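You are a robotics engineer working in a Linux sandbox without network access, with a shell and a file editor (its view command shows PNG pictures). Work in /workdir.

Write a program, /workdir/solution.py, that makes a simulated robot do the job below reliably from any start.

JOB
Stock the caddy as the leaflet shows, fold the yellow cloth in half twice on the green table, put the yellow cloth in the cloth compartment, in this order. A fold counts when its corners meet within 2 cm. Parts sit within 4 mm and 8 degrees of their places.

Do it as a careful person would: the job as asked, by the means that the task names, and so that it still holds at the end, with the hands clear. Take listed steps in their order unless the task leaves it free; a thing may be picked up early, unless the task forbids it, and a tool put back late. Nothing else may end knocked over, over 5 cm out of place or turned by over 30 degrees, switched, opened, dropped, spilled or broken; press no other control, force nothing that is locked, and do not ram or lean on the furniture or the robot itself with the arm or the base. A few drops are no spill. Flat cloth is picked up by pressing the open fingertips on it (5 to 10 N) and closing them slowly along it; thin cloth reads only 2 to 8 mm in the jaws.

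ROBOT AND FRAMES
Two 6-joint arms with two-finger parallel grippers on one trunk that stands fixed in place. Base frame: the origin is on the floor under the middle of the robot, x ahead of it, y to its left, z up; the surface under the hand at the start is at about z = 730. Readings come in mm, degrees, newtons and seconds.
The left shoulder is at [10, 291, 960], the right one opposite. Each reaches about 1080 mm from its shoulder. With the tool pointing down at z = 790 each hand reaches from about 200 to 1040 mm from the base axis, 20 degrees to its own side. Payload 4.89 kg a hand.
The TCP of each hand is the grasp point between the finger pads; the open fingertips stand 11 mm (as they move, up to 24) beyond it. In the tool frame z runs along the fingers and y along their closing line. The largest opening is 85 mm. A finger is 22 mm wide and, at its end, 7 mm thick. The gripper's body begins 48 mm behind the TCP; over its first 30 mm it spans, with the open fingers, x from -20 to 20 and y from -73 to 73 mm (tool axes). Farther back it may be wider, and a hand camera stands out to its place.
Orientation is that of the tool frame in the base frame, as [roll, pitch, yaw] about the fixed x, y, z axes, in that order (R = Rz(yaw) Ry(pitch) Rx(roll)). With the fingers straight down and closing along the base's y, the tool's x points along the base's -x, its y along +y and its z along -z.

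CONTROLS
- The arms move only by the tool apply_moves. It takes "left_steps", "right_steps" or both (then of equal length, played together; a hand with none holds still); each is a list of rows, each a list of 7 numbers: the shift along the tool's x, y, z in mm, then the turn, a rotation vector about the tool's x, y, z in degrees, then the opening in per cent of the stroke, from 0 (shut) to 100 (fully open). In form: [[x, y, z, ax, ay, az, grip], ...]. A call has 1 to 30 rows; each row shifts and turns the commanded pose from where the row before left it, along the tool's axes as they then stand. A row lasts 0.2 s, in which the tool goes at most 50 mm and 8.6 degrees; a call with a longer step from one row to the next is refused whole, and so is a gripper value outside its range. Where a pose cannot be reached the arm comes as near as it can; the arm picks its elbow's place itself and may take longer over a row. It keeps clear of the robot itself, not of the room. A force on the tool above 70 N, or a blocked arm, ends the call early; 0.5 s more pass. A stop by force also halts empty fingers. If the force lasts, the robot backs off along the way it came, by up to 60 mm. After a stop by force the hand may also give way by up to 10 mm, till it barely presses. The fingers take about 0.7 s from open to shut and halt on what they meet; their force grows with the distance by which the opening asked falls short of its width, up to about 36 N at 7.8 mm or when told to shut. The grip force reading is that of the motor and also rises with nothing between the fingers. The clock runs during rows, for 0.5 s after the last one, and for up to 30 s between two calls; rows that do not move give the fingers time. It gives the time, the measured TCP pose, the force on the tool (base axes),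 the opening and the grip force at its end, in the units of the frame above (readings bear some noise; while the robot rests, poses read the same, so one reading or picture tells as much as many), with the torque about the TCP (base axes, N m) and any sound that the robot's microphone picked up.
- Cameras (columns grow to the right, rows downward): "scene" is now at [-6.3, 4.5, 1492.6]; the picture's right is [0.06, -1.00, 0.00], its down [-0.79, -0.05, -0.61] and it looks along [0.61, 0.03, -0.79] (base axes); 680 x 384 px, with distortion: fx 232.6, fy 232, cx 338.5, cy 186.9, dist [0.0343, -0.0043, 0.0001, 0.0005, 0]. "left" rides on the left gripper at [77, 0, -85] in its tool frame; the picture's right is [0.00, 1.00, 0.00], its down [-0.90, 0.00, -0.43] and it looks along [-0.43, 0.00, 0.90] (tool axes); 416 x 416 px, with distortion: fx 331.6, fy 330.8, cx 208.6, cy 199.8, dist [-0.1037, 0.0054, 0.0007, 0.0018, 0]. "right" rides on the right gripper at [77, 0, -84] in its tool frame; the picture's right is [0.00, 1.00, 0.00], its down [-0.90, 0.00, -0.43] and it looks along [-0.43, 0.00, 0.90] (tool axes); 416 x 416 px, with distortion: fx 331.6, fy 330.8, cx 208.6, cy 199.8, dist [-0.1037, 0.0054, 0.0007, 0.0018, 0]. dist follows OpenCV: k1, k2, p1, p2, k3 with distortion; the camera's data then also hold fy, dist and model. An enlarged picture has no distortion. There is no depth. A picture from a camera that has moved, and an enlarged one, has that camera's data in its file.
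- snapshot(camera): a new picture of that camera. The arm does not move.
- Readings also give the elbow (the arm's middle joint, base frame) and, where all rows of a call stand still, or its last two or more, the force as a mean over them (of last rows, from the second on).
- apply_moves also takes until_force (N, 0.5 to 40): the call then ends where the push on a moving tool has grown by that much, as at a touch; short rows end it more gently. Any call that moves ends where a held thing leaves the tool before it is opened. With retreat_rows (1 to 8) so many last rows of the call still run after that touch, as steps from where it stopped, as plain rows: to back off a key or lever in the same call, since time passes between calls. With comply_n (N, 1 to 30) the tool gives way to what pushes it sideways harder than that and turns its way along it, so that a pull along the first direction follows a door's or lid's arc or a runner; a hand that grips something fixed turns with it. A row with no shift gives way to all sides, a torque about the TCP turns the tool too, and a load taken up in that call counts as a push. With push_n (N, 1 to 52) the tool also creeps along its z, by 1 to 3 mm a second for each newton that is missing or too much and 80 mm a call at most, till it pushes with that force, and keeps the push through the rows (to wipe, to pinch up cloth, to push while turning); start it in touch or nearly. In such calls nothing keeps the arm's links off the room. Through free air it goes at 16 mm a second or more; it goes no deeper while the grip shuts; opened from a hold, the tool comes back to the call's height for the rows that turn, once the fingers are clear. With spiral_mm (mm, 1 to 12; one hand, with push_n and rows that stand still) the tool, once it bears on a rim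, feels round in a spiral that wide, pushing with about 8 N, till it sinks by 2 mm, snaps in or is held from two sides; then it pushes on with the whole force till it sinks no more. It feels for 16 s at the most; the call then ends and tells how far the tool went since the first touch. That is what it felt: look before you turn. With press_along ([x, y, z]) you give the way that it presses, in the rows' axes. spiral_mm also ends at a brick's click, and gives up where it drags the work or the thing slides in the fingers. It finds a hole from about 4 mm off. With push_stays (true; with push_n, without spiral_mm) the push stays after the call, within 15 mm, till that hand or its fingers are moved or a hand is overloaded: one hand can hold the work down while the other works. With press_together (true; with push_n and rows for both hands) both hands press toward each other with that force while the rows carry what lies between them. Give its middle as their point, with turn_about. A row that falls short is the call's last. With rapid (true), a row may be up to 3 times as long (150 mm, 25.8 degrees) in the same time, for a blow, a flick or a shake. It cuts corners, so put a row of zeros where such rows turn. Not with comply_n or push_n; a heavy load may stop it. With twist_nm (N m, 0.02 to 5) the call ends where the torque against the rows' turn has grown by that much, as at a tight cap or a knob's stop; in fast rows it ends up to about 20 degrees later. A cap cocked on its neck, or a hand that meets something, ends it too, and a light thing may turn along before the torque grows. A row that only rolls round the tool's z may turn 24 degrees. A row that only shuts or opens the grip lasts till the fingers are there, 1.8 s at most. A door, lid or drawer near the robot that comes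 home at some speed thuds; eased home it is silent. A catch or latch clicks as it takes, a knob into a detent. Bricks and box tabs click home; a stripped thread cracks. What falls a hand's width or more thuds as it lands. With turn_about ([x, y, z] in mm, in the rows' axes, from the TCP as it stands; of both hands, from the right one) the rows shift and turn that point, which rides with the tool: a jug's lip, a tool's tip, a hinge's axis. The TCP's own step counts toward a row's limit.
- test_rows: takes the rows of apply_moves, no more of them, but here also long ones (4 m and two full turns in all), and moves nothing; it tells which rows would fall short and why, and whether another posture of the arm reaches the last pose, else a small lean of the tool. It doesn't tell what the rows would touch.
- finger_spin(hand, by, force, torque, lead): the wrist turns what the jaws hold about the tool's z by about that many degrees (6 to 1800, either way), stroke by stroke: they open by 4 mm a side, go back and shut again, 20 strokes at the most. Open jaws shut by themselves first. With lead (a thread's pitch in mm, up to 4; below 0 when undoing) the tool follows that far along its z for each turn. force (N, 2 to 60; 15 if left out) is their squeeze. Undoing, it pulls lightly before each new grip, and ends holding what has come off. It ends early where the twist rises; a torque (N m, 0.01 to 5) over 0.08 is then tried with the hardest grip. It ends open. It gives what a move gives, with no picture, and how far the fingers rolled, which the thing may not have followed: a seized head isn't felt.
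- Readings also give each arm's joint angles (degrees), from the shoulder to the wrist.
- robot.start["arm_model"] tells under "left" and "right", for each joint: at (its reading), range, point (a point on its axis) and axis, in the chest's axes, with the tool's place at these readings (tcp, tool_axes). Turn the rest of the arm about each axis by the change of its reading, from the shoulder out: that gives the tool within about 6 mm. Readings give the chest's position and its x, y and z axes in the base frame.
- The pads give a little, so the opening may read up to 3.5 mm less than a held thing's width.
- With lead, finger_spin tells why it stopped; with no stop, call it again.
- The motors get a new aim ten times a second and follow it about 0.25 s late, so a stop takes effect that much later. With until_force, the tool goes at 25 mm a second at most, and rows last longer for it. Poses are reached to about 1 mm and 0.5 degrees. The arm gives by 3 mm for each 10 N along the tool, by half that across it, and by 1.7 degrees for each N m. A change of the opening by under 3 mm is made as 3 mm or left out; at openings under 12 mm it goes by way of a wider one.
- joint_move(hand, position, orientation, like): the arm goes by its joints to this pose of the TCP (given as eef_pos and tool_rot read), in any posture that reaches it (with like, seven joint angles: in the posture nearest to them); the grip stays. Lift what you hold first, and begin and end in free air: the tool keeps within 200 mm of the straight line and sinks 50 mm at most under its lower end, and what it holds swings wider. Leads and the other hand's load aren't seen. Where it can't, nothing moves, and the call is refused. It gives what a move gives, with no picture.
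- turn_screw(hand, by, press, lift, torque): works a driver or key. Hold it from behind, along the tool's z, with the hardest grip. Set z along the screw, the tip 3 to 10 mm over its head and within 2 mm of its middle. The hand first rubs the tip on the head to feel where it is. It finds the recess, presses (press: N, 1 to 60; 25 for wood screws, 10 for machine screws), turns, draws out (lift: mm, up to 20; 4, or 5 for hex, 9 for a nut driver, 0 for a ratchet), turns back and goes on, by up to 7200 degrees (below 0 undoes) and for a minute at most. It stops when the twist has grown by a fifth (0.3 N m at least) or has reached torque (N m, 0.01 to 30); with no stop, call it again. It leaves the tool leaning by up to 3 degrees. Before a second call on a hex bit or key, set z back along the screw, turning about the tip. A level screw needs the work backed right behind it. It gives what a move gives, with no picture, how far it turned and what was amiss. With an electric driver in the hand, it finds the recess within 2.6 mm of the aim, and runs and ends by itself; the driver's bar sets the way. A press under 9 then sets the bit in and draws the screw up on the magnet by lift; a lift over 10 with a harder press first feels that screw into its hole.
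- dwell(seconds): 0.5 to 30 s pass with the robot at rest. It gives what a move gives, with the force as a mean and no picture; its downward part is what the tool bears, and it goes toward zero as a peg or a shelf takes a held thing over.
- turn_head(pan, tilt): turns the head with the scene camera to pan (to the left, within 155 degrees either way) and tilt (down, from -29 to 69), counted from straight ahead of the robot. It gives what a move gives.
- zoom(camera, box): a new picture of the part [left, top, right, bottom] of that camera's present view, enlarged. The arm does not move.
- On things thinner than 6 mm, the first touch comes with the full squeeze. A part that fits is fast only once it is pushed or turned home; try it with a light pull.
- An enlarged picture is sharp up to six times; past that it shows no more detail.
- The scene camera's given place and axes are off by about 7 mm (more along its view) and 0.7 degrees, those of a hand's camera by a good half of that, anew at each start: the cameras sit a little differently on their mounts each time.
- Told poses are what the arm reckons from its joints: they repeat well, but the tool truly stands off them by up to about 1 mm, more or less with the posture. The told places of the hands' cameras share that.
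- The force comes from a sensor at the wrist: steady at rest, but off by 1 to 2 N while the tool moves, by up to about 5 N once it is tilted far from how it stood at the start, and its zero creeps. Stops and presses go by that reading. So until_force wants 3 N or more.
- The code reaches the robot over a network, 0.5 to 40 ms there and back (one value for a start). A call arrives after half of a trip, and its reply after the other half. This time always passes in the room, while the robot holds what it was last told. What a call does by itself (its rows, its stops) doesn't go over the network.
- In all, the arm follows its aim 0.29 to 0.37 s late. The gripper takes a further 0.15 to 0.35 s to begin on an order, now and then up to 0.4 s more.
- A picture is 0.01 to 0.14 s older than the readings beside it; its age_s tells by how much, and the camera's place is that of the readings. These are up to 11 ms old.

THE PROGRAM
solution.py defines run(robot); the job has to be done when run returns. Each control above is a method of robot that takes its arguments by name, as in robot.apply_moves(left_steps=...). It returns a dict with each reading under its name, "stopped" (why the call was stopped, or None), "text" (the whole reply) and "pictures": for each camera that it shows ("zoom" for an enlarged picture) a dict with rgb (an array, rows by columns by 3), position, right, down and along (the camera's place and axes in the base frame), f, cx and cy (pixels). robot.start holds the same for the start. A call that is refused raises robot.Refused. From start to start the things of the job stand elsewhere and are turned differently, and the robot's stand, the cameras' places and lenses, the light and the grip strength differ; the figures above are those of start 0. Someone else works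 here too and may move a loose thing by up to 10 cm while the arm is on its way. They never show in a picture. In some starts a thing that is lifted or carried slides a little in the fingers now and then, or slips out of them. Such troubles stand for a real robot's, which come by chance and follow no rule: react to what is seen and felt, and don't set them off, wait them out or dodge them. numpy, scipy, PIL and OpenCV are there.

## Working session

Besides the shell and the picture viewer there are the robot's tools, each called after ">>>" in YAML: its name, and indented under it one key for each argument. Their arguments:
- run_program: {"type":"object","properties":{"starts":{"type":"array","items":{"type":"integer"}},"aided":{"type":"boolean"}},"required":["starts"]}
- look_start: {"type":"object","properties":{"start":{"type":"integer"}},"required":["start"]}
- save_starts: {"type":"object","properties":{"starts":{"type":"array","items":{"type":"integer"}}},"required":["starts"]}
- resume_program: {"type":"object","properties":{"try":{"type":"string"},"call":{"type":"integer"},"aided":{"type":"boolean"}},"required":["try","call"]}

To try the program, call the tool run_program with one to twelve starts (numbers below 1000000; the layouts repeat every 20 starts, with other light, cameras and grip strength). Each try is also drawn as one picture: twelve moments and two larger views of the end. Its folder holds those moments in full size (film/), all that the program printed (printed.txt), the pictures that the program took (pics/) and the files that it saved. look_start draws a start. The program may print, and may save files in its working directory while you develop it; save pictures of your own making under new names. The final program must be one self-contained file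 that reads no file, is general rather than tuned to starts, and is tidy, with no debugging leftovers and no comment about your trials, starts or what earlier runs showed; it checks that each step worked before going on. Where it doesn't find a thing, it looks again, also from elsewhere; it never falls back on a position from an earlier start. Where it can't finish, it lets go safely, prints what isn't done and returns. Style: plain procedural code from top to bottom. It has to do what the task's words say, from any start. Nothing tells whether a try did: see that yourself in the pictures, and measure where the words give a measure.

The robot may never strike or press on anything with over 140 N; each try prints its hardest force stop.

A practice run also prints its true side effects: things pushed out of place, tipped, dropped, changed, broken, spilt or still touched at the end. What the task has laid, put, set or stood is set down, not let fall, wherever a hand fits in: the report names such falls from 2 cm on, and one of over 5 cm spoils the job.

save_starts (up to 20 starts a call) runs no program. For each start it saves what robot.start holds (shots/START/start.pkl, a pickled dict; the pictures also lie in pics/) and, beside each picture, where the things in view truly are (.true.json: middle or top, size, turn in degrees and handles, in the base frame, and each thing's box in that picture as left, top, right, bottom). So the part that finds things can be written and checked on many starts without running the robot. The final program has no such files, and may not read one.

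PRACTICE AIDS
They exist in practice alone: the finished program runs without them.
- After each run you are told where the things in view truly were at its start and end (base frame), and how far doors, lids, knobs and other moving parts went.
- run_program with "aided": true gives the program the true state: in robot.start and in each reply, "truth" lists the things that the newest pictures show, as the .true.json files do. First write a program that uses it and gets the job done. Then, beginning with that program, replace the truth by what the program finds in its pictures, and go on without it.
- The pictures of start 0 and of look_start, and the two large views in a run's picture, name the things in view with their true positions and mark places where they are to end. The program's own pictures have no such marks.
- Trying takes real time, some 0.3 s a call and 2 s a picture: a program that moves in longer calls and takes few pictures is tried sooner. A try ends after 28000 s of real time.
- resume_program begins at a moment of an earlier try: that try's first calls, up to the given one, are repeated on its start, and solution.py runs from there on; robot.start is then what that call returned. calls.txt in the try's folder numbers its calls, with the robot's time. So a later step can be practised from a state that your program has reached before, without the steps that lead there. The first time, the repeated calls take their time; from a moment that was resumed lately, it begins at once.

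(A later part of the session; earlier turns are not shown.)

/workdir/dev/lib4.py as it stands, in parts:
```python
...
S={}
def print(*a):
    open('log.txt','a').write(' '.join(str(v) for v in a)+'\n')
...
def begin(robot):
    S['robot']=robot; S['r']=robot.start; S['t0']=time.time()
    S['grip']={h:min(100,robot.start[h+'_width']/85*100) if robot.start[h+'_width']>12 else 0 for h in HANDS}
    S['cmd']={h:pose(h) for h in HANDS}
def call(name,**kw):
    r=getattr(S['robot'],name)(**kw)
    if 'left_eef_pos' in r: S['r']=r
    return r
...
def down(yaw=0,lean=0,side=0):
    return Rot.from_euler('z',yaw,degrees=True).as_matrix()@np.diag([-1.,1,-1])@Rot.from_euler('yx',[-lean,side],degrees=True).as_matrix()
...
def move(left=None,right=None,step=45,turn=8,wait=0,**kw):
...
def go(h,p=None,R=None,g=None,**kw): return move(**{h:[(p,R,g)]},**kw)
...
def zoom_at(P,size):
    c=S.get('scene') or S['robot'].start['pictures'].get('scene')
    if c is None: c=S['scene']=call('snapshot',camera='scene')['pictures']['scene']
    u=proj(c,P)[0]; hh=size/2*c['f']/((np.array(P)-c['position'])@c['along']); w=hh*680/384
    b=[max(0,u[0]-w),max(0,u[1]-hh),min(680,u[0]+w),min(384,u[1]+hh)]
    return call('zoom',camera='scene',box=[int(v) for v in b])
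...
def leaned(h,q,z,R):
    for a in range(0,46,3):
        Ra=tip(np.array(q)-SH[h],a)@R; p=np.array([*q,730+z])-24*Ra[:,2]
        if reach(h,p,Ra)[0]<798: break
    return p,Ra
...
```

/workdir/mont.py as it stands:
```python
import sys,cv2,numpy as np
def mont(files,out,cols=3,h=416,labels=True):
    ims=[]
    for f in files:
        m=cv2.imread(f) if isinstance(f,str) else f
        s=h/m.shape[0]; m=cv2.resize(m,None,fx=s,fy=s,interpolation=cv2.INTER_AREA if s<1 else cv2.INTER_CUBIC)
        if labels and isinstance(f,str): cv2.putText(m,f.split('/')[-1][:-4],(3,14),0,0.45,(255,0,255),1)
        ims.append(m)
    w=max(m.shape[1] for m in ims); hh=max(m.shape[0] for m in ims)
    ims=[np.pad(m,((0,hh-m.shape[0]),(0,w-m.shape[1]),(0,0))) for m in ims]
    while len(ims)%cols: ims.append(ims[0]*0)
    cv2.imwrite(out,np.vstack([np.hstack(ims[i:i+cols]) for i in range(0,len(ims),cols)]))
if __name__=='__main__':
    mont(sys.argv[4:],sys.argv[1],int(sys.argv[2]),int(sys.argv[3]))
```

View /workdir/pics/m.png

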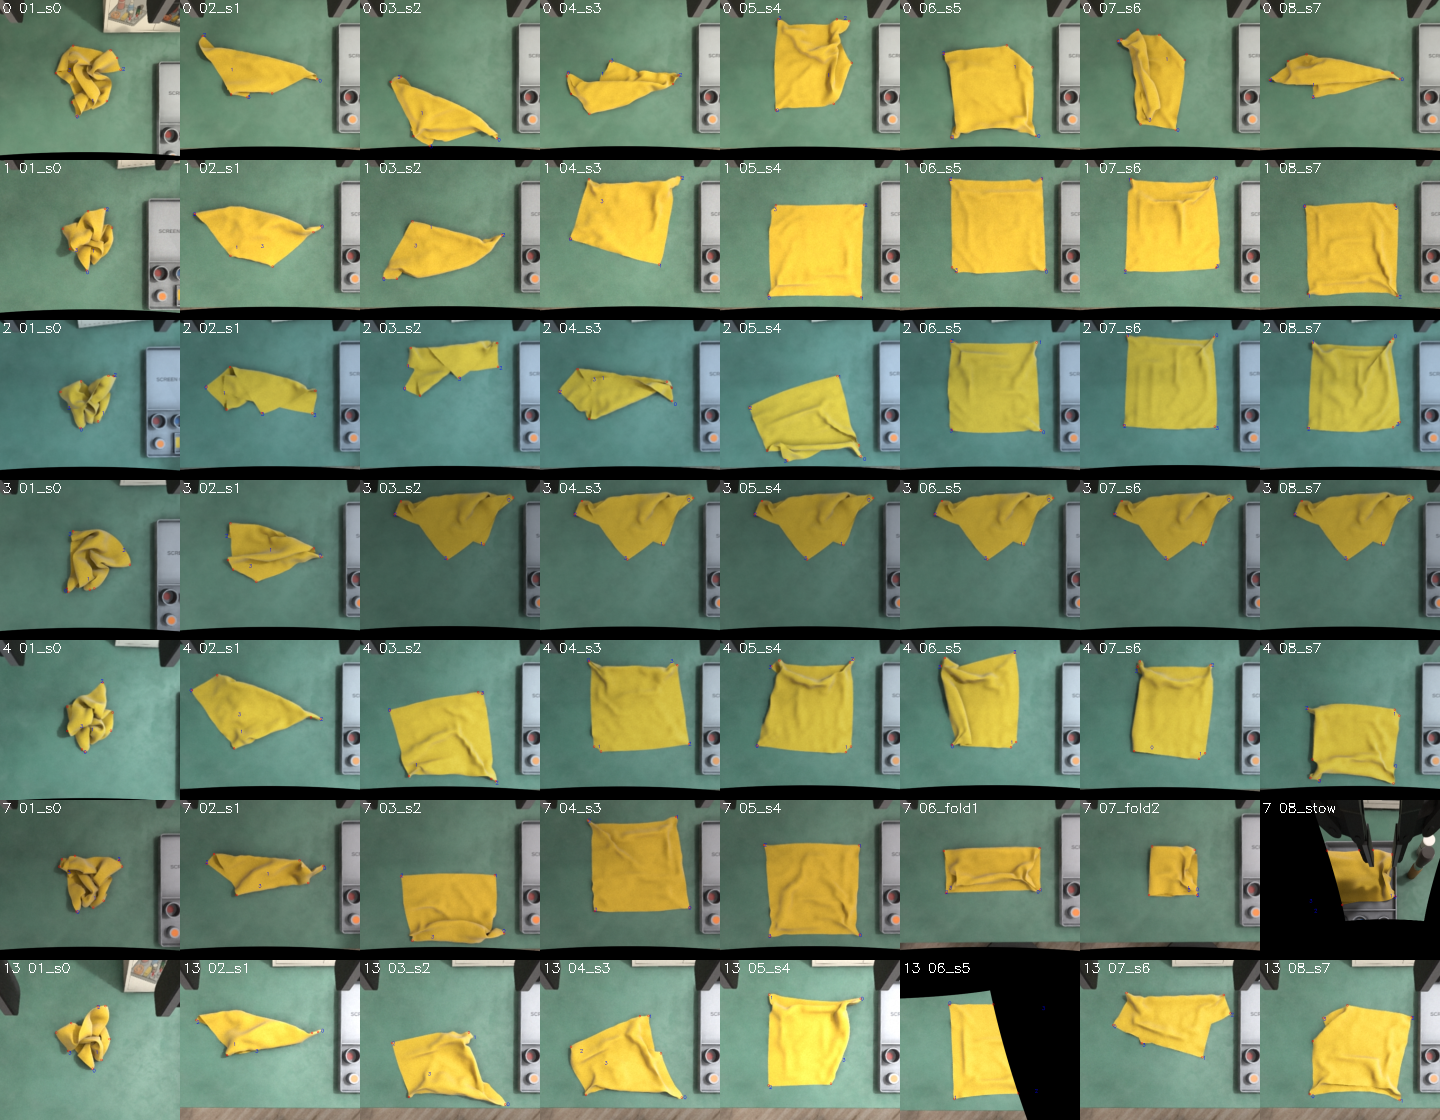

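```bash
cd /workdir; ls runs/002_start0/pics start0/pics shots/0/pics; cat shots/0/pics/000_scene.true.json | head -c 2500; echo; cat runs/002_start0/calls.txt | cut -c1-150 | head -30
```

```text
runs/002_start0/pics:
000_left.json
000_left.png
000_right.json
000_right.png
000_scene.json
000_scene.png
002_zoom.json
002_zoom.png
003_zoom.json
003_zoom.png
004_zoom.json
004_zoom.png
006_right.json
006_right.png
009_right.json
009_right.png
010_zoom.json
010_zoom.png
012_right.json
012_right.png
014_right.json
014_right.png
015_zoom.json
015_zoom.png

shots/0/pics:
000_left.json
000_left.png
000_left.true.json
000_right.json
000_right.png
000_right.true.json
000_scene.json
000_scene.png
000_scene.true.json

start0/pics:
000_left.json
000_left.png
000_right.json
000_right.png
000_scene.json
000_scene.png
{"time_s": 0.0, "things": [{"name": "contact spray can", "centre": [747.0, -401.0, 778.0], "size": [35.0, 35.0, 96.0], "yaw": 171.0, "tilt": 0, "foot_top_z": [730.0, 826.0], "box": [437, 146, 452, 167]}, {"name": "screen cleaner", "centre": [442.0, -277.0, 775.0], "size": [30.0, 30.0, 90.0], "yaw": 162.0, "tilt": 0, "foot_top_z": [730.0, 820.0], "box": [418, 207, 433, 226]}, {"name": "dusting brush", "centre": [653.0, -380.0, 768.0], "size": [27.0, 27.0, 76.0], "yaw": -91.0, "tilt": 0, "foot_top_z": [730.0, 806.0], "box": [436, 167, 450, 183]}, {"name": "solder dispenser", "centre": [745.0, -260.0, 761.0], "size": [21.0, 21.0, 62.0], "yaw": 87.0, "tilt": 0, "foot_top_z": [730.0, 792.0], "box": [406, 152, 414, 165]}, {"name": "heat paste", "centre": [655.0, -486.0, 749.0], "size": [28.0, 28.0, 38.0], "yaw": -60.0, "tilt": 0, "foot_top_z": [730.0, 768.0], "box": [462, 173, 473, 184]}, {"name": "orange tape roll", "centre": [615.0, -293.0, 739.0], "size": [52.0, 52.0, 19.0],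 "yaw": 176.0, "tilt": 0, "foot_top_z": [730.0, 749.0], "box": [413, 179, 428, 191]}, {"name": "fuse pack", "centre": [599.0, -402.0, 745.0], "size": [22.0, 50.0, 30.0], "yaw": 14.0, "tilt": 0, "foot_top_z": [730.0, 760.0], "box": [441, 184, 457, 193]}, {"name": "yellow cloth", "centre": [707.0, 153.0, 746.0], "corners": [[789.0, 88.0, 748.0], [753.0, 238.0, 736.0], [601.0, 190.0, 735.0], [738.0, 56.0, 731.0]], "top_z": 786.0, "own_corners": [[601.0, 190.0, 735.0], [647.0, 145.0, 733.0], [738.0, 56.0, 731.0], [735.0, 212.0, 755.0]], "lies_open": 0.32, "box": [296, 148, 338, 182]}, {"name": "green table", "top": [748.0, 28.0, 730.0], "size": [1125.0, 680.0], "yaw": -90.0}, {"name": "cloth compartment", "top": [669.0, -140.0, 736.0], "size": [178.0, 170.0], "yaw": -90.0}, {"name": "grey caddy", "centre": [603.0, -140.0, 744.0], "size": [186.0, 310.0, 28.0], "yaw": -90.0, "tilt": 0, "foot_top_z": [730.0, 758.0], "box": [360, 156, 412, 219]}, {"name": "folded blue t-shirt", "centre": [638.0, -752.0, 759.0], "size": [286.0, 372.0, 20.0], "yaw": -89.0, "tilt": 0, "foot_top_z": [746.0, 771.0], "box": [493, 154, 593, 226]}]}
1 1.9 s apply_moves
2 2.0 s zoom
3 2.0 s zoom
4 2.0 s zoom
5 3.8 s joint_move
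6 3.8 s snapshot
7 5.1 s joint_move
8 5.1 s snapshot
9 5.1 s zoom
10 6.5 s joint_move
11 6.5 s snapshot
12 9.3 s joint_move
13 9.3 s snapshot
14 9.3 s zoom
```

View /workdir/start0/pics/000_scene.png

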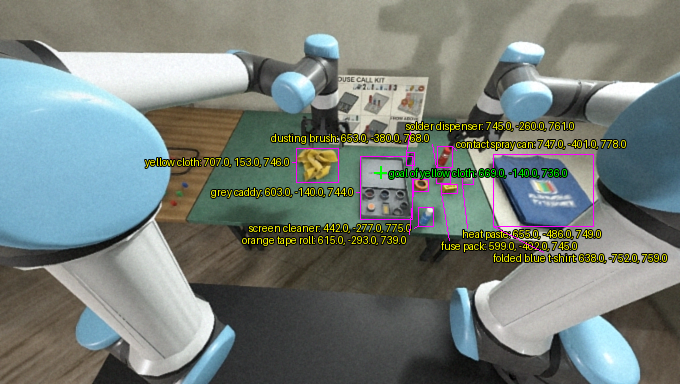

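```bash
cd /workdir; p=runs/002_start0/pics; python3 mont.py pics/m.png 3 560 $p/002_zoom.png $p/003_zoom.png  $p/009_right.png $p/010_zoom.png $p/012_right.png $p/015_zoom.png; cat $p/009_right.json $p/010_zoom.json $p/012_right.json $p/015_zoom.json
```

```text
{"position": [483.6, -139.2, 955.1], "right": [0.0006, 1.0, 0.0018], "down": [0.9021, -0.0013, 0.4315], "along": [0.4315, 0.0014, -0.9021], "f": 331.6, "cx": 208.6, "cy": 199.8, "fy": 330.8, "dist": [-0.1037, 0.0054, 0.0007, 0.0018, 0], "model": "radial", "age_s": 0.096}{"position": [483.5, -139.2, 955.1], "right": [0.0006, 1.0, 0.0017], "down": [0.9022, -0.0013, 0.4314], "along": [0.4314, 0.0013, -0.9022], "f": 443.3, "cx": 209.6, "cy": 196.1, "age_s": 0.116}{"position": [611.4, -99.8, 985.3], "right": [-0.0012, 1.0, -0.0004], "down": [0.5712, 0.001, 0.8208], "along": [0.8208, 0.0007, -0.5712], "f": 331.6, "cx": 208.6, "cy": 199.8, "fy": 330.8, "dist": [-0.1037, 0.0054, 0.0007, 0.0018, 0], "model": "radial", "age_s": 0.088}{"position": [696.1, -99.6, 1062.2], "right": [-0.0045, 1.0, -0.0005], "down": [0.9971, 0.0044, -0.0762], "along": [-0.0762, -0.0008, -0.9971], "f": 298.2, "cx": 210.0, "cy": 199.2, "age_s": 0.104}
```

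View /workdir/pics/m.png

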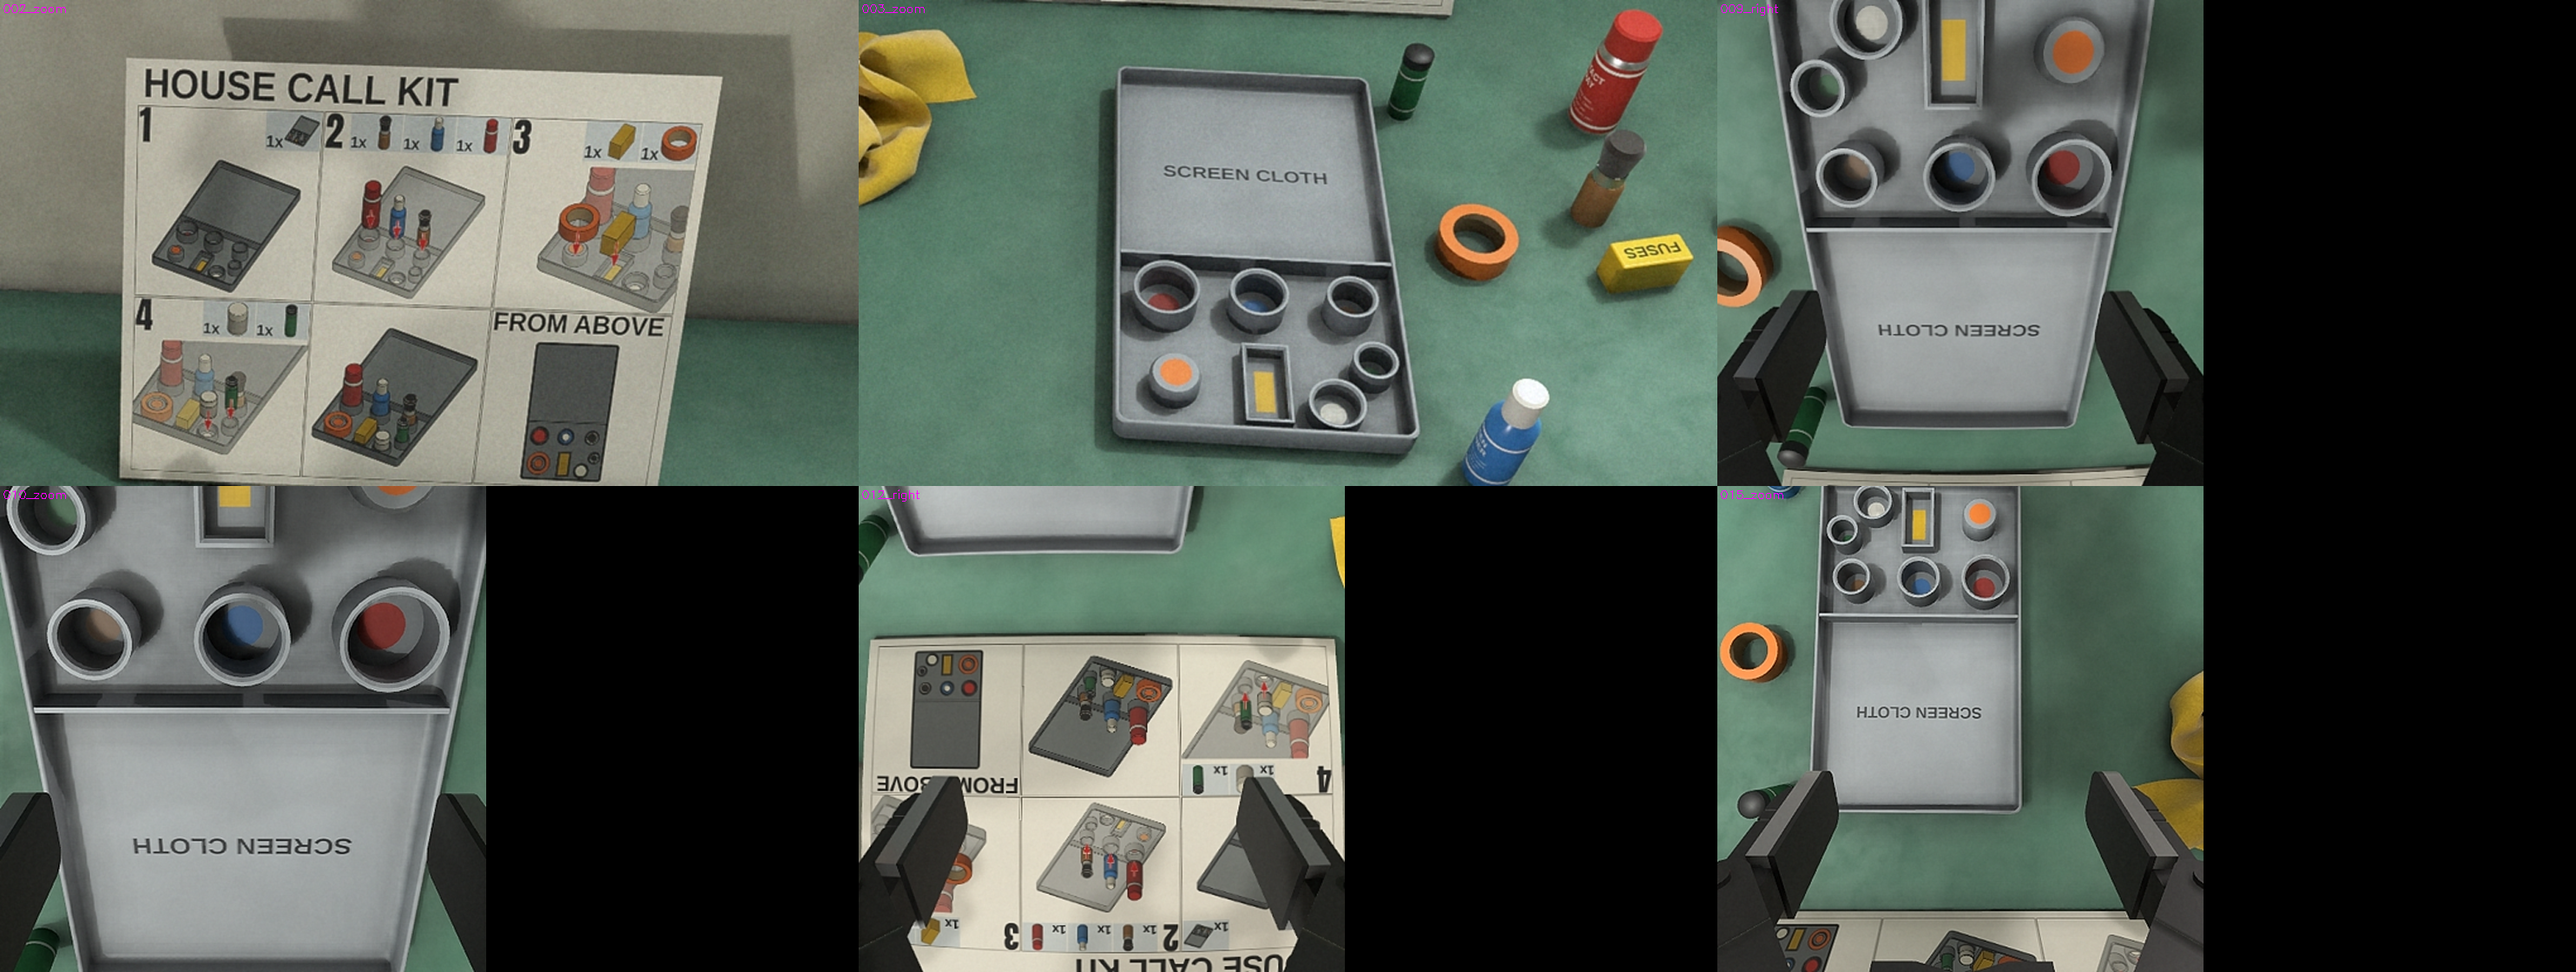

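```bash
cd /workdir; python3 - <<'E'
import pickle,numpy as np
L=pickle.load(open('dev/layouts.pkl','rb'))
names=['contact spray can','screen cleaner','dusting brush','solder dispenser','heat paste','orange tape roll','fuse pack']
for s in range(20):
    T=L[s]; c=np.array(T['grey caddy']['centre'][:2]); lf=T.get('leaflet')
    print(s,c,T['grey caddy']['yaw'],[tuple((np.array(T[n]['centre'][:2])-c).astype(int).tolist()) for n in names if n in T], lf and ((np.array(lf['centre'][:2])-c).tolist(),lf['yaw']))
E
cat > dev/c1.py <<'E'
import json
CAM=np.array([77,0,-85.])
def view(h,P,R,dist,row=150):
    a=np.radians(25.5)+np.arctan((row-200)/331); d=R@[-np.sin(a),0,np.cos(a)]
    return np.array(P)-d*dist-R@CAM,R
def keep(r,key,tag):
    for t in r.get('truth') or []: S.setdefault('T',{})[t['name']]=t
    S.setdefault('P',{})[tag]=r['pictures'][key]
def run(robot):
    begin(robot); keep(robot.start,'scene','start'); T=S['T']; c=np.array(T['grey caddy']['centre'][:2])
    move(left=[([430,480,1050],down())],right=[([400,-640,1050],down())],wait=1)
    keep(call('snapshot',camera='scene'),'scene','scene'); S['scene']=S['P']['scene']
    keep(zoom_at([c[0]+60,c[1]-170,740],520),'zoom','zparts')
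    keep(zoom_at([c[0]+290,c[1],860],330),'zoom','zleaf')
    go('right',*view('right',[c[0]+30,c[1]-240,730],down(0,-12),480,160),wait=1); keep(call('snapshot',camera='right'),'right','high')
    for i,(yaw,lean,dist) in enumerate(((-80,0,230),(0,0,260),(100,-15,230))):
        go('right',*view('right',[c[0]-80,c[1],755],down(yaw,lean),dist,140),wait=2); keep(call('snapshot',camera='right'),'right',f'cad{i}')
    go('right',S['cmd']['right'][0],down(0))
    for n in ['contact spray can','screen cleaner','dusting brush','solder dispenser','heat paste','orange tape roll','fuse pack']:
        if n not in T: continue
        q=T[n]['centre'][:2]; top=T[n]['foot_top_z'][1]
        p,R=leaned('right',q,135,down(np.random.RandomState(int(q[0])).uniform(-40,40)))
        go('right',p,R,wait=2); keep(call('snapshot',camera='right'),'right',n)
    pickle.dump((S['T'],S['P']),open('data.pkl','wb'))
E
cat dev/lib4.py dev/c1.py > solution.py
```

```text
0 [ 603. -140.] -90.0 [(144, -261), (-161, -137), (50, -240), (142, -120), (52, -346), (12, -153), (-4, -262)] None
1 [653. -90.] -90.0 [(-116, -259), (50, -276), (-4, -149), (121, -342), (53, -149), (-21, -313), (133, -144)] None
2 [603. -90.] -90.0 [(35, -325), (156, -211), (-120, -130), (-100, -231), (48, -164), (-31, -186), (-85, -280)] None
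3 [653. -90.] -90.0 [(273, -273), (-7, -188), (-101, -250), (-12, -323), (204, -70), (152, -336), (71, -212)] None
4 [ 653. -140.] -90.0 [(-31, -144), (-135, -330), (111, -247), (-34, -337), (-19, -272), (48, -329), (207, -11)] None
5 [703. -40.] -90.0 [(-100, -198), (232, -184), (236, -308), (183, -236), (26, -276), (-63, -282), (9, -162)] None
6 [603. -90.] -90.0 [(-1, -352), (-79, -132), (-12, -130), (-71, -223), (15, -240), (174, -193), (-142, -232)] ([353.0, -118.0], -82.0)
7 [ 603. -140.] -90.0 [(-36, -261), (-74, -184), (78, -139), (-93, -304), (140, -167), (189, -294), (-143, -141)] None
8 [ 553. -190.] -90.0 [(8, -314), (-157, -221), (-3, -135), (-129, -146), (-58, -300), (104, -312), (7, -241)] ([345.0, -55.0], -97.0)
9 [ 753. -140.] -90.0 [(44, -192), (28, -130), (-150, -150), (265, -206), (-59, -317), (-57, -168), (137, -283)] None
10 [ 703. -190.] -90.0 [(83, -282), (67, -154), (7, -276), (-185, -197), (-172, -137), (154, -162), (-96, -153)] None
11 [553. -40.] -90.0 [(167, -147), (82, -348), (238, -185), (-6, -194), (-61, -229), (-63, -339), (105, -172)] ([290.0, 118.0], -91.0)
12 [ 653. -140.] -90.0 [(100, -189), (176, -159), (-48, -275), (-5, -233), (-50, -217), (39, -301), (-129, -164)] None
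13 [753.  10.] -90.0 [(35, -214), (-19, -308), (44, -130), (184, -177), (120, -231), (122, -139), (-160, -270)] None
14 [ 653. -190.] -90.0 [(167, -268), (4, -232), (202, -132), (38, -309), (28, -129), (115, -165), (-74, -182)] None
15 [553.  10.] -90.0 [(120, -214), (51, -199), (-148, -198), (-126, -287), (145, -134), (-21, -190), (-13, -282)] ([345.0, 29.0], -93.0)
16 [653. -40.] -90.0 [(-84, -163), (-94, -221), (220, -164), (-149, -151), (150, -296), (-10, -269), (135, -217)] None
17 [753.  10.] -90.0 [(50, -152), (35, -314), (56, -214), (218, -99), (176, -235), (-41, -189), (-126, -236)] None
18 [753. -40.] -90.0 [(130, -331), (-19, -355), (-26, -258), (-124, -184), (8, -141), (112, -199), (-162, -246)] None
19 [ 703. -140.] -90.0 [(-150, -210), (-72, -208), (-73, -133), (156, -195), (13, -147), (-43, -330), (93, -237)] None
```

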